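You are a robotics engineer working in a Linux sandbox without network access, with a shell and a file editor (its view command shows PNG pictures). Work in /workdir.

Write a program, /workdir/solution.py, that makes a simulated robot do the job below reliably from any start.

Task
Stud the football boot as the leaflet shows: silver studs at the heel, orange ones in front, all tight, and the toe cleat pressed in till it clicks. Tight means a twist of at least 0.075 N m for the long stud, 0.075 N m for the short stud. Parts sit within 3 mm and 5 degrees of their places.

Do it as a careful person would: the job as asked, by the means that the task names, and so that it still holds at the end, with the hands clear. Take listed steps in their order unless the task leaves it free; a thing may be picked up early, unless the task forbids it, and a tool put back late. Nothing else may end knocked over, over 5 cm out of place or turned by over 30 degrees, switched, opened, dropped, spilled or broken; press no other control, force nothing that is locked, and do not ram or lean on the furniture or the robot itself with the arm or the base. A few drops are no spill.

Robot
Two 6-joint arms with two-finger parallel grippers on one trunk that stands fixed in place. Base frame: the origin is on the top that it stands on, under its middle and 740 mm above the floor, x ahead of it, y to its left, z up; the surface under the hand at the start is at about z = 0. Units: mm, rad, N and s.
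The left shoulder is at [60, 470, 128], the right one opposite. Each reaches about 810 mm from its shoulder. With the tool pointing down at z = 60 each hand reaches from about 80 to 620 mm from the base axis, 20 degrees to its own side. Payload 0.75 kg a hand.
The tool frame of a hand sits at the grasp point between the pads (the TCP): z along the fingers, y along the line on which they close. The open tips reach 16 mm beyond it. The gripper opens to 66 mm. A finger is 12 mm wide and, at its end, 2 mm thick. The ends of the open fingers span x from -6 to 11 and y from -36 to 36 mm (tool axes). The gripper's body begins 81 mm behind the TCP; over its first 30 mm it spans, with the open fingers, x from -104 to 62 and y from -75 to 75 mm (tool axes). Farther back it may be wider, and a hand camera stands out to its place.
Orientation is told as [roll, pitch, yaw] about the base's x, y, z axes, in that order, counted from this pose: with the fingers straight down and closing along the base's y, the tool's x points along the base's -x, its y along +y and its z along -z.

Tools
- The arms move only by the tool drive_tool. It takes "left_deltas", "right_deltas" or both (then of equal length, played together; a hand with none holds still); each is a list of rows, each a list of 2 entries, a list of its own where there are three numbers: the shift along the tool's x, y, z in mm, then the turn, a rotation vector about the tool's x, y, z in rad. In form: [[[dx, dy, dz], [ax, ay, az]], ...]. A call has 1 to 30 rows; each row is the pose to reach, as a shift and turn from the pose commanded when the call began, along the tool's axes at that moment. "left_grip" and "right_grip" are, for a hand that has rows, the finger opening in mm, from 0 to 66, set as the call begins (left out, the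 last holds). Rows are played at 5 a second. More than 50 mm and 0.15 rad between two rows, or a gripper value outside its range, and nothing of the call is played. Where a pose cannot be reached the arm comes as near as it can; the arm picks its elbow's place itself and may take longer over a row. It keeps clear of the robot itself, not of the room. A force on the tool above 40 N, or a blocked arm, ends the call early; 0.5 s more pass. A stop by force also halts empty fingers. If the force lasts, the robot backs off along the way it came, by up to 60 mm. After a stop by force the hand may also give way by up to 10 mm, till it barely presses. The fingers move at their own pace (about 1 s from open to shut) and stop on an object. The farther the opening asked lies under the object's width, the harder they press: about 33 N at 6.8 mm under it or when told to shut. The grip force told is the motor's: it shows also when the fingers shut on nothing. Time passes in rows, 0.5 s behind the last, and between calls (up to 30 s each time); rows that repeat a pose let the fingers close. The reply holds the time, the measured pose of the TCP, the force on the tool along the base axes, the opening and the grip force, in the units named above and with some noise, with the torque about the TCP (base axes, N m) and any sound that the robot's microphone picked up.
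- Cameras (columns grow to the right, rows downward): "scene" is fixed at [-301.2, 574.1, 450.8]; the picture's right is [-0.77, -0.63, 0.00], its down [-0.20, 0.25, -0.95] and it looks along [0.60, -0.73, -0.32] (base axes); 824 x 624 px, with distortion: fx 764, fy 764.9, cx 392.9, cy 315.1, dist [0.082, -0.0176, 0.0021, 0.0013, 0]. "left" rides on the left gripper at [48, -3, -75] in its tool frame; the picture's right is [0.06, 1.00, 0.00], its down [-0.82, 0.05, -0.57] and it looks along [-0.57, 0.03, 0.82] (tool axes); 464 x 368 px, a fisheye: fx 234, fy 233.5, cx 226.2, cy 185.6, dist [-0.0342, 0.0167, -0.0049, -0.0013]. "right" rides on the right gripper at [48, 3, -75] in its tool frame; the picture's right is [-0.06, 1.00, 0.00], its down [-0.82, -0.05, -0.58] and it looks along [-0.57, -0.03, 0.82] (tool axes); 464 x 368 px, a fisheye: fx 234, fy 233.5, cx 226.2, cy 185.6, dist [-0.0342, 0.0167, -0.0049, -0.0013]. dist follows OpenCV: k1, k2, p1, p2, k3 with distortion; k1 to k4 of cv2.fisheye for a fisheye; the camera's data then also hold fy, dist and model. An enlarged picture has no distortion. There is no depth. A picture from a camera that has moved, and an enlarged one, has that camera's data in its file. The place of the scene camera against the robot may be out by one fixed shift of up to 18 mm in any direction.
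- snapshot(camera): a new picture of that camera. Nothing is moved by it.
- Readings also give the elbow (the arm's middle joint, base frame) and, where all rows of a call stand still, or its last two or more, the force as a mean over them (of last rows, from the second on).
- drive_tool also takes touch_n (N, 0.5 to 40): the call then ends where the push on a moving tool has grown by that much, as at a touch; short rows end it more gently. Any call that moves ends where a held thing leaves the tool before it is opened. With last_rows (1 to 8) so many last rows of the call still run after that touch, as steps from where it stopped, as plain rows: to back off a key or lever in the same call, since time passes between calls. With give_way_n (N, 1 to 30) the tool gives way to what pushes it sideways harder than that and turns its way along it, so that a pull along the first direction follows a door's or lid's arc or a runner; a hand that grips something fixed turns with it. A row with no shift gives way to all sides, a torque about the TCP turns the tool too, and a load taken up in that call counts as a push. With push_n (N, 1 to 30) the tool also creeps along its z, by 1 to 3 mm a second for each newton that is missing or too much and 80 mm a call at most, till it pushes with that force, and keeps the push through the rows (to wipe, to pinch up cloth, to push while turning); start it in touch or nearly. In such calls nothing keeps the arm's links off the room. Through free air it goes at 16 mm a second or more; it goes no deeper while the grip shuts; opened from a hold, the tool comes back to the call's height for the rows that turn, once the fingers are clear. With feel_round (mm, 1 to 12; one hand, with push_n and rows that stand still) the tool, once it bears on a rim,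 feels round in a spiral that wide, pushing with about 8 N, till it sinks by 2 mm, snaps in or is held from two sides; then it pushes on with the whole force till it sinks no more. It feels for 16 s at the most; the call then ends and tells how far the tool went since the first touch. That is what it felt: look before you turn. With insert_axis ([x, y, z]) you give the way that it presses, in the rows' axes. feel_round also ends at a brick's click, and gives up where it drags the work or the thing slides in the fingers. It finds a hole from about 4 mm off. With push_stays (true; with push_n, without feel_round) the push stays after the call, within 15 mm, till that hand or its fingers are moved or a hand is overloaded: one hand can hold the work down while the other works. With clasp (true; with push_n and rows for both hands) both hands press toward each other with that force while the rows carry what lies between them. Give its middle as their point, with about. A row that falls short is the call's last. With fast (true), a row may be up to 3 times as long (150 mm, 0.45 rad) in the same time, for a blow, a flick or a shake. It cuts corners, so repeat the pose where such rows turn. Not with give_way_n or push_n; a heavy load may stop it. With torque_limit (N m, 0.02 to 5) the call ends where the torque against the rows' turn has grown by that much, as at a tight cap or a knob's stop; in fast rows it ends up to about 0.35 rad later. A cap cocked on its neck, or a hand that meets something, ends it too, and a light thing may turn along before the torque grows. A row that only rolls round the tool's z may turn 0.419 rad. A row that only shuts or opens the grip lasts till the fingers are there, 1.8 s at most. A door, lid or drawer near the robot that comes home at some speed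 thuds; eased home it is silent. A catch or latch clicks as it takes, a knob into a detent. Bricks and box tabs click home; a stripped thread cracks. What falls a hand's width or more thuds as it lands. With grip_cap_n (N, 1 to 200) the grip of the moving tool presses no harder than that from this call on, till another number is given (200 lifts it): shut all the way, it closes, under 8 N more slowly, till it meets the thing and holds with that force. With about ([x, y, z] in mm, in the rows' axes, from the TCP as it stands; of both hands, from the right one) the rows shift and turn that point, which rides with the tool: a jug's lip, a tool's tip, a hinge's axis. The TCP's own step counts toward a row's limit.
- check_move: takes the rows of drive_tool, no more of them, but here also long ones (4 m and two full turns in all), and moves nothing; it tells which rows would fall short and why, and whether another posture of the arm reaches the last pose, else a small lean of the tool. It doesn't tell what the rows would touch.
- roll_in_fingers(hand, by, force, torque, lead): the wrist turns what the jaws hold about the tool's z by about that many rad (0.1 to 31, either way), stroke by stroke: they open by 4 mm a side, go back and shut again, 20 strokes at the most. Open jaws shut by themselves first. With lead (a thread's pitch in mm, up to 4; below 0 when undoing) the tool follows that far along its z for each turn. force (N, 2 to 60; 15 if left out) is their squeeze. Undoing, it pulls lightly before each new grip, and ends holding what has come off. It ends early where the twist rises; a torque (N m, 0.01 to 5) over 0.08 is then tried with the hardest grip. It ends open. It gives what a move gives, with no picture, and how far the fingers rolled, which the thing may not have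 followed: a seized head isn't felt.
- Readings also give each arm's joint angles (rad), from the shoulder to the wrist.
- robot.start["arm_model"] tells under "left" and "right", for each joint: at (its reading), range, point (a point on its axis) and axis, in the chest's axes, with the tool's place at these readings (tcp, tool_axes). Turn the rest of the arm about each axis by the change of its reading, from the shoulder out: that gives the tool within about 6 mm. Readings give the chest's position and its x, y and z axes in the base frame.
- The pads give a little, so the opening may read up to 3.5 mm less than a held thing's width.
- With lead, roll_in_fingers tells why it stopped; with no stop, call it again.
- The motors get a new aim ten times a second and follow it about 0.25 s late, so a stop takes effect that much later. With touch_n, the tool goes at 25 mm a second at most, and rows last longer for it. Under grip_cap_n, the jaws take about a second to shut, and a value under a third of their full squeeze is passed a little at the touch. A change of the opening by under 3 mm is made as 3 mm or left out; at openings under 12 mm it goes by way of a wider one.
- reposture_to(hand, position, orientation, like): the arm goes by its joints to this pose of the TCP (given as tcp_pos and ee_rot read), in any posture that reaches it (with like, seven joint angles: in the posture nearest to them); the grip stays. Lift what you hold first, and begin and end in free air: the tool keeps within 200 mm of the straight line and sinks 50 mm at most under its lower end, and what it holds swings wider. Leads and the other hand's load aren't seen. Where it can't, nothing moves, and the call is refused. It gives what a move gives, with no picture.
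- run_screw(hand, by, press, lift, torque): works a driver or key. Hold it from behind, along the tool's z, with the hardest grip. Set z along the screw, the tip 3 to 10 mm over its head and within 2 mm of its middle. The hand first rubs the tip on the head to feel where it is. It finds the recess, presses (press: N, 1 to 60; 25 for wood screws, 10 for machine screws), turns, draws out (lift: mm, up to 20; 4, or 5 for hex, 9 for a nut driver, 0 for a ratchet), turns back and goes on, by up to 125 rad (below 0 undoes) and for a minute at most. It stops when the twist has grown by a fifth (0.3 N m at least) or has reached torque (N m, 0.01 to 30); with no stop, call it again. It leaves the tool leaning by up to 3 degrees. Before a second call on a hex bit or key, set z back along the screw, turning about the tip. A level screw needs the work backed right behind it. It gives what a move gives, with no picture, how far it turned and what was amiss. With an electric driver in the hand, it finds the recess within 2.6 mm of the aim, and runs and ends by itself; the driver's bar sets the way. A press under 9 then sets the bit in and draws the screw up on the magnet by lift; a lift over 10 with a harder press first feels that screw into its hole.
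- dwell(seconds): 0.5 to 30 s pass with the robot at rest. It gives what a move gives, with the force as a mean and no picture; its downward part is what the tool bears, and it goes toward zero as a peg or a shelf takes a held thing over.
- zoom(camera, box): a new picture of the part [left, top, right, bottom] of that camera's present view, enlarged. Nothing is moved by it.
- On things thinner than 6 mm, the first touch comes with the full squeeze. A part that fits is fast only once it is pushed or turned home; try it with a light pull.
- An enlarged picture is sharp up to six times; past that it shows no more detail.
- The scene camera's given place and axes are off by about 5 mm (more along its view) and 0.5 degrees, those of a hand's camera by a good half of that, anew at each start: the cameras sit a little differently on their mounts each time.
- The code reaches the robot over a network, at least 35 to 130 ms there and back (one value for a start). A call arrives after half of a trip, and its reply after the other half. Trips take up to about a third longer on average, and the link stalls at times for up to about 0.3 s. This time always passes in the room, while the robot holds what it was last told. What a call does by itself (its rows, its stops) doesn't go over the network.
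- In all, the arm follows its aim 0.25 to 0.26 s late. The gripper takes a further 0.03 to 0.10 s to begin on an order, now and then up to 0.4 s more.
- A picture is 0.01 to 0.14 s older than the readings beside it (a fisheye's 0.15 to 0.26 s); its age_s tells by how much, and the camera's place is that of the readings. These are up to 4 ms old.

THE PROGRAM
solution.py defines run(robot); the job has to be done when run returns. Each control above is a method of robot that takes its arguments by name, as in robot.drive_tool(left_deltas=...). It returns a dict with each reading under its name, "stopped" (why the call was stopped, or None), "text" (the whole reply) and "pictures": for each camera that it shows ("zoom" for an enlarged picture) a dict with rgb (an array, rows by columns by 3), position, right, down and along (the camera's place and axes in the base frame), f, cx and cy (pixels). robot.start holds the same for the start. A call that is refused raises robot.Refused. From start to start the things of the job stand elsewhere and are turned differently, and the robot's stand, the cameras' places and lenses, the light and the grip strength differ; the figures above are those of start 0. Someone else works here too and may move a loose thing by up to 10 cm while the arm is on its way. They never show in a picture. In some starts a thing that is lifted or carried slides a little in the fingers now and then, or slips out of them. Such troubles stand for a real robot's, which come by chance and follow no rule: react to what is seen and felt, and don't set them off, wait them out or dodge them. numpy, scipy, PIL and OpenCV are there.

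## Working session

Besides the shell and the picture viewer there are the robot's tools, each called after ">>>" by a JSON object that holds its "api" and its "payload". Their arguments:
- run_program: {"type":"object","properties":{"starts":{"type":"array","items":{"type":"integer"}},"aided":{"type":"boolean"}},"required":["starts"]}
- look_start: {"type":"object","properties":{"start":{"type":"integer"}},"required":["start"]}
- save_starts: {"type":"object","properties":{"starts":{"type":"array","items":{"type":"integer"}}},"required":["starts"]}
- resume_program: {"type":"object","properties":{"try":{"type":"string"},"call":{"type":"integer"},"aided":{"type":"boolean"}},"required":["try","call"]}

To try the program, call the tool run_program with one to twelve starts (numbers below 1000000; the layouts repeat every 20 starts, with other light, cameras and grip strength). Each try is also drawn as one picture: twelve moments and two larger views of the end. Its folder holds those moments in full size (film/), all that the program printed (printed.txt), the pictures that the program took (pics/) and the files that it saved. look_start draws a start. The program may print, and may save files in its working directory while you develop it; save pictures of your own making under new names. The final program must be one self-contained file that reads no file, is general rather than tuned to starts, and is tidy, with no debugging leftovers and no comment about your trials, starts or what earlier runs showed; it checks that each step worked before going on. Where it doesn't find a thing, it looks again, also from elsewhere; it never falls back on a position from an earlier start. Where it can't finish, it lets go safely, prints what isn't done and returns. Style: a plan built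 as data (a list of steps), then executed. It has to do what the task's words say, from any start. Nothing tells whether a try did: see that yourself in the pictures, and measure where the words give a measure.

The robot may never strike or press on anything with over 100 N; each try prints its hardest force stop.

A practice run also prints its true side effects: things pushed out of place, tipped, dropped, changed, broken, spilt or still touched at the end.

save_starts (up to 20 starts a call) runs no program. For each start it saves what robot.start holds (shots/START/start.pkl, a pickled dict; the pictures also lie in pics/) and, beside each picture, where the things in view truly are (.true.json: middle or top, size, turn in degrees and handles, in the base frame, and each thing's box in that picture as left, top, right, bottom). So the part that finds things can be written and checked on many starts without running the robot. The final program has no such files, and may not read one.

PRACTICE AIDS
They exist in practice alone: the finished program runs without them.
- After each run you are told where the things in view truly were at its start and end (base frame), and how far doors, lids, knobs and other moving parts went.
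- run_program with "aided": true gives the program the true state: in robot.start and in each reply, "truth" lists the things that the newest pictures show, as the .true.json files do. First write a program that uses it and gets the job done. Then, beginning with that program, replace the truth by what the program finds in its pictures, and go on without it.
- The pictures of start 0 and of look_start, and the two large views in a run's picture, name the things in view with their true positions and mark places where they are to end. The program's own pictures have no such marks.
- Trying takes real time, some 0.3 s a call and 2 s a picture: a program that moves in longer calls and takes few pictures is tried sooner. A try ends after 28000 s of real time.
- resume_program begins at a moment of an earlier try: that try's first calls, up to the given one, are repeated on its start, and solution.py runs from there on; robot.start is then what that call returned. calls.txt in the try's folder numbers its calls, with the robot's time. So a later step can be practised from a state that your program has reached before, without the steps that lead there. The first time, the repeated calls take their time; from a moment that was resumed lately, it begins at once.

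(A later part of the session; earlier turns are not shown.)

```bash
cd /workdir && cat src/2_things.py
```

```text
# ----------------------------------------------------------------- things

UNKNOWN, KNOWN, LOOSE, STANDING, FAST, CHECKED = "unknown", "known", "loose", "standing", "fast", "checked"


class Shape:
    """A stud or the cleat. Its frame lies under the middle of its head, z up; the shank reaches below."""

    def __init__(self, solids, shank, grips, turns, colour=(0, 0, 0), creases=()):
        self.solids, self.shank, self.colour, self.creases = solids, shank, colour, creases
        self.grips, self.turns = grips, turns
        self.depth = -shank.points[:, 2].min()

    def edges(self, eye, spacing=0.6, tag=0):
        edges = sum((Edges.along(solid.outline(eye), self.colour, spacing, tag) for solid in self.solids), Edges())
        edges = edges.only(np.array([~solid.hides(edges.points, 2 * edges.points - eye, -0.1)
                                     for solid in self.solids]).all(0))
        for corners in self.creases:
            edges += Edges.along(corners, spacing=spacing, tag=tag + 1, closed=len(corners) > 2)
        return edges.unhidden(self.solids, eye, -0.1)


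def hexagon(z):
    return circle(9.27, z, 6)


HEX_GRIPS = {16.0: np.arange(6) * np.pi / 3}
ANY_TURN = np.arange(24) * np.pi / 12
THREAD = Solid(circle(2.5, 0, 8), circle(2.5, -7, 8))
COLLAR = Solid(hexagon(0), hexagon(8.9))
LONG_STUD = Shape([COLLAR, Solid(circle(7.6, 8.9), circle(6.45, 15.65), [[0, 0, 17]])], THREAD, HEX_GRIPS, ANY_TURN,
                  creases=[hexagon(8.9), circle(7.6, 8.95), circle(6.45, 15.65), *np.stack([hexagon(0), hexagon(8.9)], 1)])
SHORT_STUD = Shape([COLLAR, Solid(circle(7.6, 8.9), circle(5.8, 11), circle(3.6, 12), [[0, 0, 12.6]])], THREAD, HEX_GRIPS,
                   ANY_TURN, colour=(-0.7, 1, 0), creases=[hexagon(8.9)])
CLEAT = Shape([Solid(rectangle(11.35, 4.75, 0), rectangle(12.4, 5.8, 1.1), rectangle(12.4, 5.8, 9.1),
                     rectangle(8.6, 5.8, 14), rectangle(8.6, 4.75, 15))],
              Solid(rectangle(9, 3.5, 0), rectangle(9, 3.5, -5)),
              {11.7: (0, np.pi), 24.9: (-np.pi / 2, np.pi / 2)}, (0, np.pi), colour=(0.7, 0, -0.7))

# Places on the boot: x toward the toe, z = 0 on top of the sockets.
SOCKETS = np.array([[-96.7, 20.9, 0], [-96.7, -21.1, 0], [21.85, 30.55, 0], [21.85, -31.45, 0],
                    [71.3, 27.4, 0], [71.3, -34.6, 0]])
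SLOT = shift(111.1, -6.6, -2.9) @ turn(0, 0, np.pi / 2)
SOLE = -8.2
THREAD_START = 5.0
BOOT_HEIGHT = 163.0


class Boot:
    CONES = [Solid(circle(9, 0) + place, circle(13.2, SOLE) + place) for place in SOCKETS]
    HEEL = [[-137, 12], [-125, 30], [-100, 39], [-10, 42], [-10, -39], [-100, -41], [-125, -30], [-137, -12]]
    FRONT = [[-20, 41], [35, 50], [65, 49], [100, 37], [125, 20], [138, -6], [125, -32], [100, -47], [65, -54],
             [20, -49], [-20, -38]]
    BODY = [Solid(*[np.c_[half, np.full(len(half), z)] for z in (SOLE, -BOOT_HEIGHT)]) for half in (HEEL, FRONT)]
    SOLIDS = BODY + CONES + [Solid(rectangle(130, 60, 20 - BOOT_HEIGHT), rectangle(130, 60, -BOOT_HEIGHT))]
    name, bloom = "boot", 1.5

    def __init__(self):
        self.pose, self.state = shift(260, 0, BOOT_HEIGHT), UNKNOWN

    def focus(self, side):
        return self.pose[:3, 3]

    def edges(self, eye):
        edges = Edges.along(apply(SLOT, rectangle(11.7, 5.7, 0)), (-0.6, -0.6, -0.6), 1.5, tag=2)
        edges += Edges.along(apply(SLOT, rectangle(10.65, 4.65, 0)), (0.6, 0.6, 0.6), 1.5, tag=3)
        for place, cone in zip(SOCKETS, self.CONES):
            spacing = np.linalg.norm(eye - place) / 110
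            edges += Edges.along(circle(5.1, 0) + place, (0, 0, 1), spacing)
            edges += Edges.along(cone.outline(eye), (0.7, 0, -1), 1.5 * spacing, tag=1)
        return edges.unhidden(self.CONES, eye, -0.1)

    @staticmethod
    def marks(picture, T):
        """Places on the sole's level that look like an empty socket or an orange stud."""
        view, grid = picture.top_view(T, np.zeros(3), 330, 1.0)
        dy, dx = np.mgrid[-9:10, -9:10]
        radius, angle = np.hypot(dx, dy), np.arctan2(dy, dx)

        def mean(image, mask):
            return cv2.filter2D(image, -1, (mask / mask.sum()).astype(np.float32))
        blue = view[..., 2]
        core = mean(blue, radius < 3.5)
        rim = np.min([mean(blue, (radius > 5.6) & (radius < 7.8) & (np.cos(angle - a) > 0.87))
                      for a in np.arange(8) * np.pi / 4], 0)
        score = np.maximum((rim - core) / (rim + core + 30), cv2.GaussianBlur(orange(view).astype(np.float32), (0, 0), 6))
        peaks = (score == cv2.dilate(score, np.ones((15, 15)))) & (score > 0.33)
        return grid[peaks][np.argsort(-score[peaks])[:12]]

    def guesses(self, picture, T):
        """Where the boot may be: lists of points on it and of the points on the old level that they appear at."""
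        marks = self.marks(picture, T)
        seen, model = marks[:, 0] + 1j * marks[:, 1], SOCKETS[:, 0] + 1j * SOCKETS[:, 1]
        found = {}
        for s0, s1 in permutations(seen, 2):
            for m0, m1 in combinations(model, 2):
                factor = (s1 - s0) / (m1 - m0)
                apart = np.abs((factor * (model - m0) + s0)[:, None] - seen)
                near = apart.min(1) < 8
                if 0.82 < abs(factor) < 1.2 and near.sum() >= 3:
                    key = tuple(np.flatnonzero(near)), tuple(apart.argmin(1)[near])
                    found[key] = (1 - (apart.min(1)[near] / 9) ** 2).sum()
        return [(SOCKETS[list(i)], marks[list(j)]) for i, j in sorted(found, key=found.get, reverse=True)[:4]]


BLOCK_TOP = 20.0
BLOCKS = {"left": (np.array([0.0, 215.0, 0.0]), 60.0, 25.0), "right": (np.array([-10.0, -232.5, 0.0]), 80.0, 47.5)}


class Kit:
    """The mat with its two wooden blocks."""

    SOLIDS = [Solid(rectangle(x, y, 0) + middle, rectangle(x, y, BLOCK_TOP) + middle) for middle, x, y in BLOCKS.values()]
    SOLIDS.append(Solid(rectangle(120, 300, 0), rectangle(120, 300, 6)))
    name, bloom = "kit board", 0.7

    def __init__(self):
        self.pose, self.state = shift(270, 0, 0), UNKNOWN

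    def focus(self, side):
        return apply(self.pose, BLOCKS[side][0] + [0, 0, BLOCK_TOP])

    def edges(self, eye):
        middle, half_x, half_y = BLOCKS["left" if eye[1] > 0 else "right"]
        mat = Edges.along(rectangle(120, 300, 6), (1, 0, 0), 8.0, tag=1)
        turned_away = np.cross(mat.tangents, eye - mat.points)[:, 2] > 0
        return (Edges.along(rectangle(half_x, half_y, BLOCK_TOP) + middle, (-1, 0, 0), 3.0)
                + mat.only(turned_away & (np.linalg.norm(mat.points - middle, axis=1) < 200)))

    def guesses(self, picture, T):
        middle, half_x, half_y = BLOCKS["left" if eye_of(T)[1] > 0 else "right"]
        view, grid = picture.top_view(T, middle + [0, 0, BLOCK_TOP], 300, 2.0)
        warmth = np.clip((view[..., 0] - view[..., 1]) / (view.sum(2) + 60) / 0.06, -1, 1)
        dy, dx = np.mgrid[-52:53, -52:53] * 2.0
        best = (0.0,)
        for angle in np.radians(np.arange(-40, 41, 4)):
            along, across = dx * np.cos(angle) + dy * np.sin(angle), dy * np.cos(angle) - dx * np.sin(angle)
            out = np.maximum(np.abs(along) - half_x, np.abs(across) - half_y)
            wood, mat = (out < 0) & (out > -14), (out > 0) & (out < 14)
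            score = cv2.filter2D(warmth, -1, (wood / wood.sum() - mat / mat.sum()).astype(np.float32) / 2,
                                 borderType=cv2.BORDER_CONSTANT)
            best = max(best, (score.max(), angle, score.argmax()))
        if best[0] < 0.45:
            return []
        corners = rectangle(half_x, half_y, 0)
        return [(corners + middle + [0, 0, BLOCK_TOP],
                 apply(turn(0, 0, best[1]), corners) + grid.reshape(-1, 3)[best[2]])]


def orange(rgb):
    return rgb[..., 0] > 1.8 * rgb[..., 1] + 15


class Place:
    """A hole or spot on the boot or the kit, and how far above it a part's head comes to rest."""

    def __init__(self, thing, local, rest=0.0):
        self.thing, self.local, self.rest = thing, local, rest

    @property
    def pose(self):
        return self.thing.pose @ self.local


class Part:
    """A loose part, the thing or hand that holds it, and the seats on the boot that it is meant for."""

    def __init__(self, name, shape, hole, seats):
        self.name, self.shape, self.hole, self.seats = name, shape, hole, seats
        self.holder, self.local = hole.thing, hole.local
        self.state, self.seat, self.width = LOOSE, None, None

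    @property
    def pose(self):
        return self.holder.pose @ self.local

    def solids(self):
        return [solid.moved(self.pose) for solid in self.shape.solids]
```

```bash
cd /workdir && cat src/3_hands.py
```

```text
# ----------------------------------------------------------------- hands

class Setback(Exception):
    """A check failed; the step has to be taken up again."""


TIP = np.array([0.0, 0.0, 16.0])
FINGERTIP = np.array([[12.2, 12.9, -9], [7.3, 1.55, 16], [7.3, -0.1, 16], [-2.7, -0.1, 16], [-11.8, 2.4, -9]])
PAD_MIDDLE = 2.3
STILL = [[0.0, 0.0, 0.0], [0.0, 0.0, 0.0]]
WRIST = np.array([0.0, 0.0, -200.0])
REACH = 597.0


FINGER = ((16, (-2.7, 7.3), (0, 1.6)), (-9, (-11.8, 12.2), (1.5, 13)), (-45, (-27, 27), (2, 22)), (-67, (-21, 21), (3, 22)))
KNUCKLE = ((-46, (0, 28), (8, 22)), (-80, (0, 28), (2, 24)))


def finger_solids(gap):
    return [Solid([[x, side * (gap / 2 + y), z] for z, xs, ys in sections for x in xs for y in ys])
            for side in (1, -1) for sections in (FINGER, KNUCKLE)]


def finger_edges(gap):
    """The outline of both fingertips as the hand's camera sees it."""
    edges = Edges()
    for side in (1, -1):
        corners = ((FINGERTIP + [0, gap / 2, 0]) * [1, side, 1])[::side]
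        for a, b in zip(corners, corners[1:]):
            trim = 0.3 * unit(b - a)
            edges += Edges.along([a + trim, b - trim], (0.6, 0.6, 0.6), 0.4 if a[2] == b[2] else 2.0, closed=False)
    return edges


def box_points(*spans):
    axes = [np.linspace(low, high, int((high - low) / 14) + 2) for low, high in spans]
    return np.stack(np.meshgrid(*axes), -1).reshape(-1, 3)


HAND_BODY = np.vstack([box_points((-12, 12), (-30, 30), (-25, -9)), box_points((-27, 27), (-42, 42), (-67, -45)),
                       box_points((-31, 31), (-75, 75), (-111, -67)), box_points((30, 62), (-12, 12), (-111, -71)),
                       box_points((-118, -40), (-22, 22), (-145, -95)), box_points((-40, 40), (-40, 40), (-230, -111))])


class Hand:
    def __init__(self, robot, side):
        self.robot, self.side = robot, side
        self.arm = Kinematics(robot.start, side)
        self.shoulder = self.arm.points[1]
        self.bias, self.sag, self.friction = np.zeros(12), np.zeros(6), np.ones(6)
        self.clicks = 0
        self.note(robot.start)
        self.last_seen = self.q
        self.aim, self.aim_exact = self.arm.forward(self.q), False
        self.lens = Picture(robot.start["pictures"][side])
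        self.mount = inverse(self.aim) @ self.lens.read_pose
        self.name, self.state = side + " hand", UNKNOWN

    def note(self, reply):
        read = shift(*reply[self.side + "_tcp_pos"])
        read[:3, :3] = Rotation.from_euler("xyz", reply[self.side + "_ee_rot"]).as_matrix()
        joints = np.array(reply[self.side + "_joint angles"])[JOINTS] * self.arm.sense
        q = self.arm.solve(read @ DOWN, joints)
        self.q = q if q is not None and np.abs(q - joints).max() < 0.02 else joints
        self.gap = reply[self.side + "_finger_gap"]
        self.reply = reply

    @property
    def offset(self):
        return self.bias[:6] + self.bias[6:]

    @property
    def pose(self):
        return self.arm.forward(self.q + self.offset)

    def joints_for(self, pose, seed):
        q = self.arm.solve(pose, seed + self.offset)
        return None if q is None else q - self.offset

    def stretch(self, pose):
        return np.linalg.norm(apply(pose, WRIST) - self.shoulder)

    def posture(self, pose, margin=0.12):
        """Joint readings for a pose in the arm's usual posture, or None where it is out of range."""
        if self.stretch(pose) > REACH + 4:
            return None
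        toward, home = apply(pose, WRIST) - self.shoulder, self.arm.home[:3, 3] - self.shoulder
        seed = self.arm.zero.copy()
        seed[0] += wrap(np.arctan2(toward[1], toward[0]) - np.arctan2(home[1], home[0])) * self.arm.axes[0, 2]
        seed[1:5] = 0.2, 1.3, 0.0, 1.6
        T, _, axes = self.arm.chain(seed)
        seed[5] += Rotation.from_matrix(pose[:3, :3] @ T[:3, :3].T).as_rotvec() @ axes[5]
        q = self.joints_for(pose, seed)
        if q is None:
            return None
        q[5] = wrap(q[5])
        within = (q > self.arm.limits[:, 0] + margin) & (q < self.arm.limits[:, 1] - margin)
        return q if within.all() and q[4] > 0.35 and q[2] > 0.35 else None

    def drawn_in(self, pose):
        """The pose, shifted level toward the shoulder as far as the arm's length demands."""
        arm = apply(pose, WRIST) - self.shoulder
        over = np.linalg.norm(arm[:2]) - np.sqrt(max(REACH ** 2 - arm[2] ** 2, 0))
        return shift(*-unit(arm[:2]) * max(over, 0)) @ pose

    def send(self, rows, grip=None, **options):
        """One call of the drive. The rows count from the commanded pose, which is kept track of."""
        options[self.side + "_deltas"] = rows
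        if grip is not None:
            options[self.side + "_grip"] = float(grip)
        self.note(self.robot.drive_tool(**options))
        self.clicks += any(sound in str(self.reply.get("heard")) for sound in ("snap", "click"))
        self.aim = self.aim @ pose_of(np.ravel(rows[-1]))
        if self.reply["stopped"] or "push_n" in options:
            self.aim, self.aim_exact = self.arm.forward(self.q), False
        return self.reply["stopped"]

    def renew_aim(self):
        """In free air, command the present pose outright, so that later rows count from a pose known exactly."""
        if self.aim_exact:
            return
        aim = self.arm.forward(self.q)
        angles = Rotation.from_matrix((aim @ DOWN)[:3, :3]).as_euler("xyz")
        with suppress(self.robot.Refused):
            self.note(self.robot.reposture_to(hand=self.side, position=aim[:3, 3].tolist(), orientation=angles.tolist(),
                                              like=self.reply[self.side + "_joint angles"]))
            self.aim, self.aim_exact = aim, True

    def grip(self, opening, rows=2):
        self.send([STILL] * rows, opening)

    def drive(self, aims, **options):
        """Play joint aims as rows, in as many calls as they need."""
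        poses = [self.aim]
        for q in aims:
            start = poses[-1]
            step = step_of(inverse(start) @ self.arm.forward(q))
            parts = int(max(np.linalg.norm(step[:3]) / 48, np.linalg.norm(step[3:]) / 0.145)) + 1
            poses += [start @ pose_of(step * (k + 1) / parts) for k in range(parts)]
        for first in range(1, len(poses), 30):
            steps = [step_of(inverse(self.aim) @ pose) for pose in poses[first:first + 30]]
            stopped = self.send([step.reshape(2, 3).tolist() for step in steps], **options)
            if stopped:
                raise Setback(stopped)

    def play(self, q):
        """How far each joint stays behind its aim; the shoulder's friction grows with the load."""
        arm = apply(self.arm.forward(q), WRIST) - self.shoulder
        return self.friction * [2.0, max(0.045 * np.linalg.norm(arm[:2]), 13), 8.0, 3.0, 4.5, 2.5] * 1e-3

    def follow(self, path, free=True, **options):
        """Go along joint readings. The aims allow for each joint's sag and play, which free moves teach."""
        aims, start, last, sense = [], self.q, self.q, np.zeros(6)
        for q in path:
            moving = np.abs(q - last) > 6e-4
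            sense, last = np.where(moving, np.sign(q - last), sense), np.where(moving, q, last)
            aims.append(q - self.sag + sense * self.play(q))
        self.drive(aims + [aims[-1]] * (1 + (len(path) > 1)) + [path[-1] - self.sag], **options)
        if not (free and self.aim_exact):
            return
        miss = self.q - path[-1]
        if np.abs(self.q - start).max() > 0.4:
            self.sag += 0.8 * miss
        else:
            self.sag += 0.45 * miss
            self.friction = np.clip(self.friction * (1 - 0.25 * sense * miss / self.play(self.q)), 0.5, 1.5)

    def line(self, goal, stride=25.0, seed=None):
        path = [self.q if seed is None else seed]
        start = self.arm.forward(path[0] + self.offset)
        step = step_of(inverse(start) @ goal)
        count = int(max(np.linalg.norm(step[:3]) / stride, np.linalg.norm(step[3:]) / 0.1)) + 1
        for k in range(1, count + 1):
            path.append(self.joints_for(start @ pose_of(step * k / count), path[-1]))
            if path[-1] is None or (path[-1] < self.arm.limits[:, 0]).any() or (path[-1] > self.arm.limits[:, 1]).any():
                raise Setback("a pose is out of reach")
        return path[1:]

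    def move(self, goal, stride=25.0, **options):
        self.follow(self.line(goal, stride), **options)

    def miss(self, goal):
        return apply(self.pose, TIP) - apply(goal, TIP)

    def trim(self, goal, **options):
        """Make up a small miss of the fingertips with the joints that have little play."""
        tip, joints = self.pose @ shift(*TIP), [0, 2, 4, 5]
        error = step_of(inverse(tip) @ goal @ shift(*TIP))
        change = np.zeros(6)
        change[joints] = np.linalg.solve(self.arm.twists(self.q + self.offset, tip)[np.ix_([0, 1, 2, 5], joints)],
                                         error[[0, 1, 2, 5]])
        self.follow([self.q + change], **options)

    def settle(self, goal, within):
        """Move, and correct by the readings till the fingertips are that near."""
        for _ in range(5):
            miss = np.linalg.norm(self.miss(goal) * [1, 1, 0.7])
            if miss > 5 or np.linalg.norm(step_of(inverse(self.pose) @ goal)[3:5]) > 0.035:
                self.move(goal, 12.0)
            elif miss > within or abs(step_of(inverse(self.pose) @ goal)[5]) > 0.04:
                self.trim(goal)
            else:
                break

    def bear_down(self, share, **options):
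        """Let the shoulder's aim sink by a share of its play: the hand then follows what draws it down."""
        aim = self.q - self.sag
        aim[1] += share * self.play(self.q)[1]
        self.drive([aim, aim], **options)

    def roll(self, to, rate=0.41, wait=2, sink=0.0, **options):
        """Turn only the wrist's last joint, after some rows of waiting for the fingers."""
        angle = to - self.q[5] - step_of(inverse(self.arm.forward(self.q)) @ self.aim)[5]
        count = min(int(abs(angle) / rate) + 1, 29 - wait)
        rows = [[[0.0, 0.0, sink * k / count], [0.0, 0.0, angle * k / count]] for k in range(1, count + 1)]
        return self.send([STILL] * wait + rows + rows[-1:], **options)

    def picture(self, around=None, size=45):
        """A picture of the hand's camera, enlarged around a point of the tool frame if one is given."""
        if around is None:
            return Picture(self.robot.snapshot(camera=self.side)["pictures"][self.side])
        centre = self.lens.pixels(apply(inverse(self.mount), around))
        u, v = np.clip(centre, size, np.array(self.lens.rgb.shape[1::-1]) - size).astype(int).tolist()
        box = [u - size, v - size, u + size, v + size]
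        return Picture(self.robot.zoom(camera=self.side, box=box)["pictures"]["zoom"])

    def calibrate(self):
        """Find where the camera sits on the hand, from the outline of the open fingertips."""
        edges = finger_edges(self.gap).moved(shift(*-TIP))
        T = inverse(self.mount) @ shift(*TIP)
        spread = spread_of(3, 3, 3, 0.005, 0.005, 0.005)
        fit = self.picture().match(lambda pose: edges, T, spread, 0.5)
        shares = [fit.share()]
        for side in (1, -1):
            T = T @ pose_of(fit.step)
            picture = self.picture(apply(self.mount @ T, [2, side * self.gap / 2, -8]))
            fit = picture.fit(lambda pose: edges, T, fit.spread + spread * 0.05 * (side > 0), (9, 5, 3), noise=1.5)
            shares.append(fit.share())
        if min(shares) < 0.7:
            return False
        self.mount = shift(*TIP) @ inverse(T @ pose_of(fit.step))
        return True


# ----------------------------------------------------------------- what is where

class World:
    """The parts, and a Kalman filter over each arm's joint offsets (lasting and passing) and the boot's and kit's pose."""

    PASSING = np.array([0.004, 0.008, 0.008, 0.008, 0.008, 0.008])

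    def __init__(self, robot):
        self.left, self.right = self.hands = Hand(robot, "left"), Hand(robot, "right")
        self.boot, self.kit = self.things = Boot(), Kit()
        self.states = {self.left: slice(0, 12), self.right: slice(12, 24), self.boot: slice(24, 30), self.kit: slice(30, 36)}
        arm = [0.015, 0.025, 0.025, 0.04, 0.04, 0.04, *self.PASSING]
        self.spread = spread_of(*arm, *arm, 0, 0, 1.5, 0.02, 0.02, 0, 0, 0, 0.3, 0.002, 0.002, 0)
        self.sockets = [Place(self.boot, shift(*socket), THREAD_START) for socket in SOCKETS]
        self.parts = [Part(name, shape, Place(self.kit, shift(*hole, BLOCK_TOP)), seats) for name, shape, holes, seats in (
            ("silver stud", LONG_STUD, [(-30, 215), (30, 215)], self.sockets[:2]),
            ("orange stud", SHORT_STUD, [(-10, -260), (45, -260), (-10, -205), (45, -205)], self.sockets[2:]),
            ("toe cleat", CLEAT, [(-65, -232.5)], [Place(self.boot, SLOT, 1.0)])) for hole in holes]

    def held(self, hand):
        return next((part for part in self.parts if part.holder is hand), None)

    def loosen(self, thing, shift_mm, turn_rad, tilt=0.1):
        state = self.states[thing]
        tilt *= thing is self.boot
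        self.spread[state, state] += spread_of(shift_mm, shift_mm, tilt * min(shift_mm, 10), tilt * min(turn_rad, 0.1),
                                               tilt * min(turn_rad, 0.1), turn_rad)

    def age(self, hand):
        travel = np.abs(hand.q - hand.last_seen) @ [1, 1, 1, 0.5, 0.5, 0.15]
        keep = np.exp(-travel / 0.8 - 0.01)
        passing = slice(self.states[hand].start + 6, self.states[hand].stop)
        hand.bias[6:] *= keep
        self.spread[passing] *= keep
        self.spread[:, passing] *= keep
        self.spread[passing, passing] += spread_of(*self.PASSING) * (1 - keep ** 2)
        hand.last_seen = hand.q

    def predict(self, hand, thing):
        """The thing's pose before the hand's camera, its covariance, and how it depends on the filter's state."""
        H = np.zeros((6, 36))
        H[:, self.states[thing]] = np.eye(6)
        H[:, self.states[hand]] = np.tile(-hand.arm.twists(hand.q + hand.offset, thing.pose), 2)
        return inverse(hand.pose @ hand.mount) @ thing.pose, H @ self.spread @ H.T, H

    def absorb(self, hand, thing, fit):
        T, S, H = self.predict(hand, thing)
        seen = T @ pose_of(fit.step)
        gain = self.spread @ H.T @ np.linalg.inv(S)
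        self.spread = self.spread - gain @ (S - fit.spread) @ gain.T
        for _ in range(3):
            change = gain @ step_of(inverse(self.predict(hand, thing)[0]) @ seen)
            for each in self.hands:
                each.bias += change[self.states[each]]
            for each in self.things:
                each.pose = each.pose @ pose_of(change[self.states[each]])

    def visible(self, hand, thing):
        """The model of a thing's edges, less those that the fingers or other things hide."""
        to_camera = inverse(hand.pose @ hand.mount)
        near = [solid.moved(inverse(hand.mount)) for solid in finger_solids(hand.gap)]
        near += [solid.moved(to_camera) for part in self.parts if part.holder is hand for solid in part.solids()]
        if thing is self.kit and self.boot.state == KNOWN:
            near += [solid.moved(to_camera @ self.boot.pose) for solid in Boot.BODY]
        own = {part: [solid.moved(part.local) for solid in part.shape.solids + [part.shape.shank]]
               for part in self.parts if part.holder is thing}

        def model(pose):
            eye = eye_of(pose)
            edges = thing.edges(eye).unhidden(sum(own.values(), []), eye, 1.5)
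            for part in own:
                distance = np.linalg.norm(eye - part.local[:3, 3])
                if any(part.shape.colour) and part.state != STANDING and distance < 330:
                    outline = part.shape.edges(apply(inverse(part.local), eye), distance / 90, tag=4).moved(part.local)
                    edges += outline.unhidden([own[other][0] for other in own if other is not part], eye, 1.5)
            return edges.moved(pose).unhidden(near, np.zeros(3), 0.8).moved(inverse(pose))
        return model

    def track(self, hand, thing, picture, least=0.6):
        """Correct the thing's place and the arm's offsets by a picture; False if it is not where it was."""
        self.age(hand)
        T, S, _ = self.predict(hand, thing)
        fit = picture.match(self.visible(hand, thing), T, S, thing.bloom)
        if fit.share() < least or fit.met.sum() < 15:
            return False
        self.absorb(hand, thing, fit)
        return True

    def find(self, hand, thing, picture):
        """Look for the thing anywhere in a picture."""
        self.age(hand)
        old_pose, old_spread = thing.pose, self.spread.copy()
        old_view = self.predict(hand, thing)[0]
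        self.loosen(thing, 40, 0.3)
        best = (35, None)
        for points, seen in thing.guesses(picture, old_view):
            a, b = (p[:, 0] + 1j * p[:, 1] for p in (points, seen))
            angle = np.angle(np.vdot(a - a.mean(), b - b.mean()))
            thing.pose = old_pose @ shift(*seen.mean(0)) @ turn(0, 0, angle) @ shift(*-points.mean(0))
            T, S, _ = self.predict(hand, thing)
            step, rough, _ = picture.settle(np.repeat(points, 2, 0), np.repeat(picture.pixels(apply(old_view, seen)), 2, 0),
                                            np.tile(np.eye(2), (len(points), 1)), 0.05, T, S, np.zeros(6), (50, 20, 10))
            model = self.visible(hand, thing)
            start = T @ pose_of(step)
            step = step_of(pose_of(step) @ pose_of(picture.search(model(start), start, rough, 1.5)[0]))
            fit = picture.fit(model, T, S, (4, 3, 2.5, 2), step, 0.8, thing.bloom)
            merit = fit.met.sum() - (~fit.met).sum()
            if fit.share() > 0.7 and merit > best[0]:
                best = merit, thing.pose, fit
        if best[1] is None:
            thing.pose, self.spread = old_pose, old_spread
            return False
        thing.pose = best[1]
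        self.absorb(hand, thing, best[2])
        thing.state = KNOWN
        return True

    def measure(self, hand, part, picture, spread):
        """Fit a part to an enlarged picture. Gives its pose in its holder's frame, and the share of edges met."""
        fingers = [solid.moved(inverse(hand.mount)) for solid in finger_solids(hand.gap)]

        def model(pose):
            return part.shape.edges(eye_of(pose)).moved(pose).unhidden(fingers, np.zeros(3), 0.4).moved(inverse(pose))
        fit = picture.match(model, inverse(hand.pose @ hand.mount) @ part.pose, spread, 2.5)
        return part.local @ pose_of(fit.step), fit.share()

    def clearance(self, pose, but=None):
        """How far the hand's body stays from everything else."""
        points = apply(pose, HAND_BODY)
        gaps = [points[:, 2].min() - 6]
        for thing in self.things:
            local = apply(inverse(thing.pose), points)
            gaps += [solid.distance(local).min() for solid in thing.SOLIDS]
        gaps += [solid.distance(points).min() for part in self.parts
                 if part is not but and part.holder not in self.hands for solid in part.solids()]
        return min(gaps)
```

```bash
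cd /workdir && cat src/4_job.py
```

```text
# ----------------------------------------------------------------- the job

CLEAR = 215.0
LEANS = np.radians([0, 8, -8, 15, -15, 22, 28, -22, 33, -28, 38])
VIEWS = [(0, 0, 0.0), (0, 80, 0.5), (0, -80, -0.5), (-90, 0, 0.0), (80, 0, 0.0), (-60, 0, -1.0), (-60, 0, 1.0)]
BACKDROPS = [(200, 230, 0.0), (270, 330, 1.4), (170, 330, 0.7), (330, 250, 2.2)]
PITCH = 0.8
FLAT = np.pi / 3
ROLL_END = 2.93
TORQUE = 0.13
BEAR = 1.2


def grasp(yaw, lean):
    """The tool's pose in a part's frame, with the pads on its flats."""
    beyond = (3 - 5 * abs(np.sin(lean))) / np.cos(lean)
    return turn(0, 0, yaw) @ shift(0, 0, 4.5) @ DOWN @ turn(0, lean, 0) @ shift(-PAD_MIDDLE, 0, beyond - TIP[2])


def up(height, pose):
    return shift(0, 0, height) @ pose


def upright(pose):
    return shift(*pose[:3, 3]) @ turn(0, 0, heading(pose))


class Job:
    def __init__(self, robot):
        self.world = World(robot)
        self.boot, self.kit = self.world.things
        self.troubles = Setback, robot.Refused

    # Getting about

    @staticmethod
    def raised(hand, pose):
        return hand.drawn_in(up(max(CLEAR - apply(pose, TIP)[2], 0), pose))

    def rise(self, hand):
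        for _ in range(2):
            if apply(hand.pose, TIP)[2] < CLEAR - 10:
                path = hand.line(hand.drawn_in(up(22, hand.pose)), 8.0)
                hand.follow(path + hand.line(self.raised(hand, hand.pose), 40.0, path[-1]))
            hand.renew_aim()

    def swing(self, hand, pose, **options):
        """Go over everything to the clear height above a pose."""
        self.rise(hand)
        end = hand.posture(self.raised(hand, pose), 0.03)
        if end is None:
            raise Setback("a place is out of reach")
        path = []
        for q in np.linspace(hand.q, end, int(np.abs(end - hand.q).max() / 0.11) + 2)[1:]:
            lifted = hand.joints_for(self.raised(hand, hand.arm.forward(q + hand.offset)), q)
            path.append(q if lifted is None else lifted)
        hand.follow(path, **options)

    def park(self, hand):
        place = shift(330, 450 * np.sign(hand.shoulder[1]), 270) @ DOWN
        if np.linalg.norm(hand.miss(place)) > 60:
            self.swing(hand, place)

    def travel(self, hand, pose, **options):
        self.park(self.world.left if hand is self.world.right else self.world.right)
        self.swing(hand, pose, **options)

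    def nearest(self, place):
        return min(self.world.hands, key=lambda hand: np.linalg.norm(hand.shoulder - place))

    # Looking

    def look(self, hand, thing):
        """Bring a thing's place up to date; the step is planned anew if it has moved."""
        world, before, picture = self.world, thing.pose, hand.picture()
        if not world.track(hand, thing, picture):
            world.loosen(thing, 6, 0.04)
            if not (world.track(hand, thing, picture) or world.find(hand, thing, picture)):
                thing.state = UNKNOWN
                raise Setback(f"the {thing.name} is not where it was")
        if np.linalg.norm(thing.pose[:3, 3] - before[:3, 3]) > 25:
            raise Setback(f"the {thing.name} has moved")

    def examine(self, hand, part, spread, least=0.6):
        """Measure a part in an enlarged picture; False if it isn't seen there."""
        picture = hand.picture(apply(inverse(hand.pose) @ part.pose, [0, 0, 8]))
        local, share = self.world.measure(hand, part, picture, spread)
        if share >= least:
            part.local = local if part.holder is hand else upright(local)
        return share >= least

    def check_hold(self, hand, part):
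        """Make sure that the part is between the fingers, and measure how it sits there."""
        axes = block_diag(part.local[:3, :3], part.local[:3, :3])
        if hand.gap < part.width - 4.5:
            part.holder, part.state = None, UNKNOWN
            raise Setback(f"the {part.name} is not between the fingers")
        if not self.examine(hand, part, axes.T @ spread_of(1.5, 0.4, 1.5, 0.01, 0.06, 0.01) @ axes):
            raise Setback(f"the {part.name} is not seen well between the fingers")

    def off_seat(self, part, seat):
        """How far a part is beside its seat, and how far above it."""
        place = (inverse(seat.pose) @ part.pose)[:3, 3]
        return np.linalg.norm(place[:2]), place[2]

    # Choosing hands and holds

    def strain(self, hand, pose, part, thing):
        """How awkward it is to work at a pose: infinite where it can't be done."""
        if hand.stretch(up(25, pose)) > REACH:
            return np.inf
        q = hand.posture(pose)
        clearance = -1 if q is None else self.world.clearance(pose, part)
        if clearance < 5 or hand.posture(self.raised(hand, pose), 0.06) is None:
            return np.inf
        looking_away = pose[:2, 0] @ unit(thing.focus(hand.side)[:2] - pose[:2, 3])
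        return max(25 - clearance, 0) ** 2 / 300 + 0.03 * abs(q[5]) + 0.1 * (1 + looking_away)

    def best_turn(self, hand, part, place, hold):
        """The least awkward of the turns in which a part, held like that, fits a place."""
        turns = [turn(0, 0, angle) for angle in part.shape.turns]
        costs = [self.strain(hand, place.pose @ each @ up(place.rest, hold), part, place.thing) for each in turns]
        return min(costs), turns[int(np.argmin(costs))]

    def route(self, part, seat):
        """The hand, hold and grip width with which a part is best carried to a seat, or None."""
        least, best = np.inf, None
        for lean in LEANS:
            leaning = 1.5 * max(lean, -1.6 * lean)
            for hand in self.world.hands if leaning < least else ():
                for width, yaws in part.shape.grips.items():
                    holds = [grasp(yaw, lean) for yaw in yaws]
                    costs = [self.strain(hand, part.pose @ hold, part, part.holder) for hold in holds]
                    cost, hold = leaning + min(costs) + width / 100, holds[int(np.argmin(costs))]
                    if cost < least:
                        cost += self.best_turn(hand, part, seat, hold)[0]
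                    if cost < least:
                        least, best = cost, (hand, hold, width)
        return best

    def vacant(self, seats):
        return [seat for seat in seats if all(seat is not part.seat for part in self.world.parts)]

    def stopovers(self, part):
        """Places where a part can wait for the other hand, the nearest first. In a wrong socket a stud sinks right in."""
        if part.shape is CLEAT:
            places = [Place(self.boot, shift(x, 0, SOLE) @ turn(0, 0, yaw), part.shape.depth)
                      for x in (-45, -20) for yaw in (0, np.pi / 2)]
        else:
            places = [seat if seat in part.seats else Place(self.boot, seat.local) for seat in self.vacant(self.world.sockets)]
        places = [place for place in places if part.holder in self.world.hands or self.off_seat(part, place)[0] > 30]
        return sorted(places, key=lambda place: np.linalg.norm((place.pose - part.pose)[:3, 3]))

    # Carrying

    def fetch(self, part, hand, hold, width):
        thing = part.holder
        self.travel(hand, part.pose @ hold, grip=width + 14)
        self.look(hand, thing)
        for height in (90, 24):
            if apply(hand.pose, TIP)[2] > part.pose[2, 3] + height + 15:
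                hand.move(hand.drawn_in(up(height, part.pose @ hold)), 30.0)
                self.look(hand, thing)
        if not self.examine(hand, part, spread_of(3, 3, 0.6 if thing is self.kit else 1.5, 0.01, 0.01, 0.05)):
            raise Setback(f"the {part.name} is not where it was")
        hand.settle(part.pose @ hold, 1.2)
        if self.examine(hand, part, spread_of(1.5, 1.5, 0.6, 0.005, 0.005, 0.03)):
            hand.settle(part.pose @ hold, 0.9)
        hand.grip(max(width - 11, 0), 4)
        if abs(hand.gap - width + 1) > 2.5:
            raise Setback(f"the {part.name} is not gripped by its flats")
        part.holder, part.local, part.width = hand, inverse(hold), width
        self.rise(hand)
        self.check_hold(hand, part)

    def lodge(self, part, places):
        """Lower the held part into the first of the places that the hand reaches. Gives it, and the part's pose on it."""
        hand = part.holder
        choices = ((place, *self.best_turn(hand, part, place, inverse(part.local))) for place in places)
        place, _, turned = next((choice for choice in choices if choice[1] < np.inf), [None] * 3)
        if place is None:
            raise Setback(f"no place for the {part.name} is in reach")

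        def over(height):
            return place.pose @ turned @ up(height, inverse(part.local))
        self.travel(hand, over(0))
        self.look(hand, place.thing)
        hand.move(hand.drawn_in(over(26)))
        self.check_hold(hand, part)
        self.look(hand, place.thing)
        for _ in range(3):
            hand.settle(over(part.shape.depth + 3), 0.6)
            self.look(hand, place.thing)
            if self.off_seat(part, place)[0] < 0.8:
                break
        depth = max(place.rest, part.shape.depth - 3)
        for _ in range(3):
            hand.trim(over(depth - 0.5), free=False)
            self.look(hand, place.thing)
            self.check_hold(hand, part)
            beside, above = self.off_seat(part, place)
            if beside > 1.8:
                break
            if above < depth + 0.7:
                return place, place.local @ turned @ shift(0, 0, place.rest)
        raise Setback(f"the {part.name} has not gone into its place")

    def release(self, part, thing, local):
        hand = part.holder
        hand.grip(part.width + 12)
        part.holder, part.local = thing, local
        self.rise(hand)

    def push(self, hand, force):
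        """Press straight into the boot; True if it clicked."""
        hand.send([STILL] * 14, push_n=force, insert_axis=(-hand.pose[:3, :3].T @ self.boot.pose[:3, 2]).tolist())
        self.world.loosen(self.boot, 2, 0.01)
        return hand.clicks > 0

    # Working from above

    def overhead(self, hand, part, lean, roll):
        """The tool around a part on the boot, leaning toward the shoulder, on the flats nearest to a wrist roll."""
        centre = apply(part.pose, [0, 0, 5])
        sideways = np.cross([0, 0, 1], unit((hand.shoulder - centre) * [1, 1, 0]))
        pose = shift(*centre) @ turn(*lean * sideways) @ shift(*-centre) @ part.pose @ shift(0, 0, 2) @ DOWN @ shift(*-TIP)
        q = hand.posture(pose, -0.2)
        if q is None or hand.stretch(up(12, pose)) > REACH + 3:
            return None
        return pose @ turn(0, 0, np.round((roll - q[5]) / FLAT) * FLAT)

    def stand_over(self, part, roll, **options):
        """Bring the nearer hand over a part on the boot. Gives the hand and a function for its working pose."""
        hand = self.nearest(part.pose[:3, 3])
        leans = np.radians(np.arange(0, 25))
        lean = next((lean for lean in leans if self.overhead(hand, part, lean, 0) is not None), None)
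        if lean is None:
            raise Setback(f"the {part.name} is out of reach")

        def goal():
            poses = (self.overhead(hand, part, each, hand.q[5]) for each in lean + leans[:6])
            return next((pose for pose in poses if pose is not None), hand.pose)
        self.travel(hand, self.overhead(hand, part, lean, roll), **options)
        self.look(hand, self.boot)
        hand.move(hand.drawn_in(up(22, goal())))
        self.look(hand, self.boot)
        if not self.examine(hand, part, spread_of(2, 2, 1.5, 0.02, 0.02, 0.12)):
            raise Setback(f"the {part.name} does not stand in its seat")
        return hand, goal

    def stroke(self, hand, stud, to, rate, grip):
        """Grip a stud, turn it, let go and roll back. Gives the angle, and whether the torque stopped it."""
        start = hand.q[5]
        hand.grip(grip)
        hand.bear_down(BEAR)
        stopped = hand.roll(to, rate, 0, PITCH * (to - start) / (2 * np.pi), torque_limit=TORQUE)
        if not stopped:
            hand.bear_down(0)
        angle, gripped = hand.q[5] - start, 13.5 < hand.gap < 17.5
        stud.local = stud.local @ shift(0, 0, -PITCH * angle / (2 * np.pi)) @ turn(0, 0, -angle)
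        back = FLAT * min(5 if not stopped else 1, int((hand.q[5] + ROLL_END) / FLAT))
        hand.roll(hand.q[5] - back, grip=26)
        if not gripped or (stopped and "torque" not in stopped):
            raise Setback(stopped or f"the {stud.name} is not gripped by its flats")
        if not self.examine(hand, stud, spread_of(1, 1, 0.7, 0.01, 0.01, 0.1)):
            raise Setback(f"the {stud.name} does not stand in its seat")
        return angle, bool(stopped)

    # The steps

    def calibrate(self, hand):
        side = np.sign(hand.shoulder[1])
        for view in [None] + [shift(x, side * y, 260) @ turn(0, 0, -side * yaw) @ DOWN for x, y, yaw in BACKDROPS]:
            if view is not None:
                self.travel(hand, view, grip=66)
            if hand.calibrate():
                hand.state = KNOWN
                return
        raise Setback(f"the {hand.name}'s fingertips are not seen well")

    def locate(self, thing):
        hand = self.world.right if self.world.held(self.world.right) else self.world.left
        for dx, dy, swerve in VIEWS:
            target = thing.focus(hand.side) + [dx, dy, 0]
            toward = target - hand.shoulder
            height = max(target[2] + 120, 260)
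            self.travel(hand, shift(*target[:2], height) @ turn(0, 0, np.arctan2(toward[1], toward[0]) + swerve)
                        @ shift(-0.3 * (height - target[2])) @ DOWN)
            if self.world.find(hand, thing, hand.picture()):
                return
        raise Setback(f"the {thing.name} is not found")

    def insert(self, part):
        if part.seat is None:
            shoulder = self.nearest(part.pose[:3, 3]).shoulder
            part.seat = max(self.vacant(part.seats), key=lambda seat: np.linalg.norm(seat.pose[:3, 3] - shoulder))
        places = [part.seat] + self.stopovers(part)
        if part.holder not in self.world.hands:
            way = next(filter(None, (self.route(part, place) for place in places)), None)
            if way is None:
                raise Setback(f"no way is found to carry the {part.name}")
            self.fetch(part, *way)
        hand = part.holder
        hand.clicks = 0
        place, local = self.lodge(part, places)
        if place is part.seat:
            part.state = FAST if part.shape is CLEAT and self.push(hand, 26) else STANDING
        self.release(part, self.boot, local @ shift(0, 0, -place.rest * (part.state == FAST)))

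    def screw(self, stud):
        hand, goal = self.stand_over(stud, ROLL_END - 5 * FLAT, grip=28)
        to_go = self.off_seat(stud, stud.seat)[1] / PITCH * 2 * np.pi
        firm = False
        for _ in range(16):
            hand.settle(goal(), 0.9)
            if firm:
                angle, stopped = self.stroke(hand, stud, min(hand.q[5] + 0.6, ROLL_END), 0.03, 5)
            else:
                angle, stopped = self.stroke(hand, stud, ROLL_END, 0.41 if to_go > 11 else 0.21, 10)
            if firm and stopped:
                break
            to_go, firm = to_go - angle, stopped
        else:
            raise Setback(f"the {stud.name} does not get tight")
        self.world.loosen(self.boot, 1.5, 0.01)
        self.rise(hand)
        stud.local, stud.state = stud.seat.local @ turn(0, 0, heading(stud.local)), FAST

    def press(self, cleat):
        hand, goal = self.stand_over(cleat, 0.0, grip=0)
        hand.settle(up(16, goal() @ shift(-PAD_MIDDLE)), 0.9)
        hand.clicks = 0
        clicked = self.push(hand, 30)
        self.rise(hand)
        if not clicked:
            raise Setback(f"the {cleat.name} does not click")
        cleat.state = FAST

    def inspect(self, part):
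        hand, _ = self.stand_over(part, 0.0, grip=40)
        beside, above = self.off_seat(part, part.seat)
        if beside > 2 or above > 1.3:
            part.state = STANDING
            raise Setback(f"the {part.name} is not home")
        part.state = CHECKED

    def recover(self):
        """Let go of whatever isn't being carried, and get clear."""
        for hand in self.world.hands:
            with suppress(*self.troubles):
                if not self.world.held(hand) and hand.gap < 26:
                    hand.grip(hand.gap + 12)
                self.rise(hand)
        for thing in self.world.things:
            self.world.loosen(thing, 3, 0.02)

    def finish(self):
        """Set down what is still held, and take both hands out of the way."""
        for hand in self.world.hands:
            part = self.world.held(hand)
            for places in ([part.hole], self.stopovers(part)) if part else ():
                with suppress(*self.troubles):
                    if part.holder is hand:
                        place, local = self.lodge(part, places)
                        self.release(part, place.thing, local)
            with suppress(*self.troubles):
                self.park(hand)
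                if self.world.held(hand):
                    hand.move(up(20 - apply(hand.pose, TIP)[2], hand.pose), touch_n=15)
                    self.release(part, self.kit, inverse(self.kit.pose) @ part.pose)


# ----------------------------------------------------------------- the plan

class Step(NamedTuple):
    verb: str
    subject: object
    due_when: str


def make_plan(world):
    *studs, cleat = world.parts
    plan = [Step("calibrate", hand, UNKNOWN) for hand in world.hands]
    plan += [Step("locate", thing, UNKNOWN) for thing in world.things]
    for stud in studs:
        plan += [Step("insert", stud, LOOSE), Step("screw", stud, STANDING)]
    plan += [Step("insert", cleat, LOOSE), Step("press", cleat, STANDING)]
    return plan + [Step("inspect", part, FAST) for part in world.parts]


def run(robot):
    job = Job(robot)
    plan = make_plan(job.world)
    setbacks = dict.fromkeys(plan, 0)
    while step := next((step for step in plan if step.subject.state == step.due_when), None):
        try:
            getattr(job, step.verb)(step.subject)
        except job.troubles as reason:
            print(f"{step.verb} {step.subject.name}: {reason}")
            job.recover()
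            setbacks[step] += 1
            if setbacks[step] > 5:
                break
    job.finish()
    for part in job.world.parts:
        if part.state != CHECKED:
            print(f"Not done: a {part.name} is {part.state}.")
```

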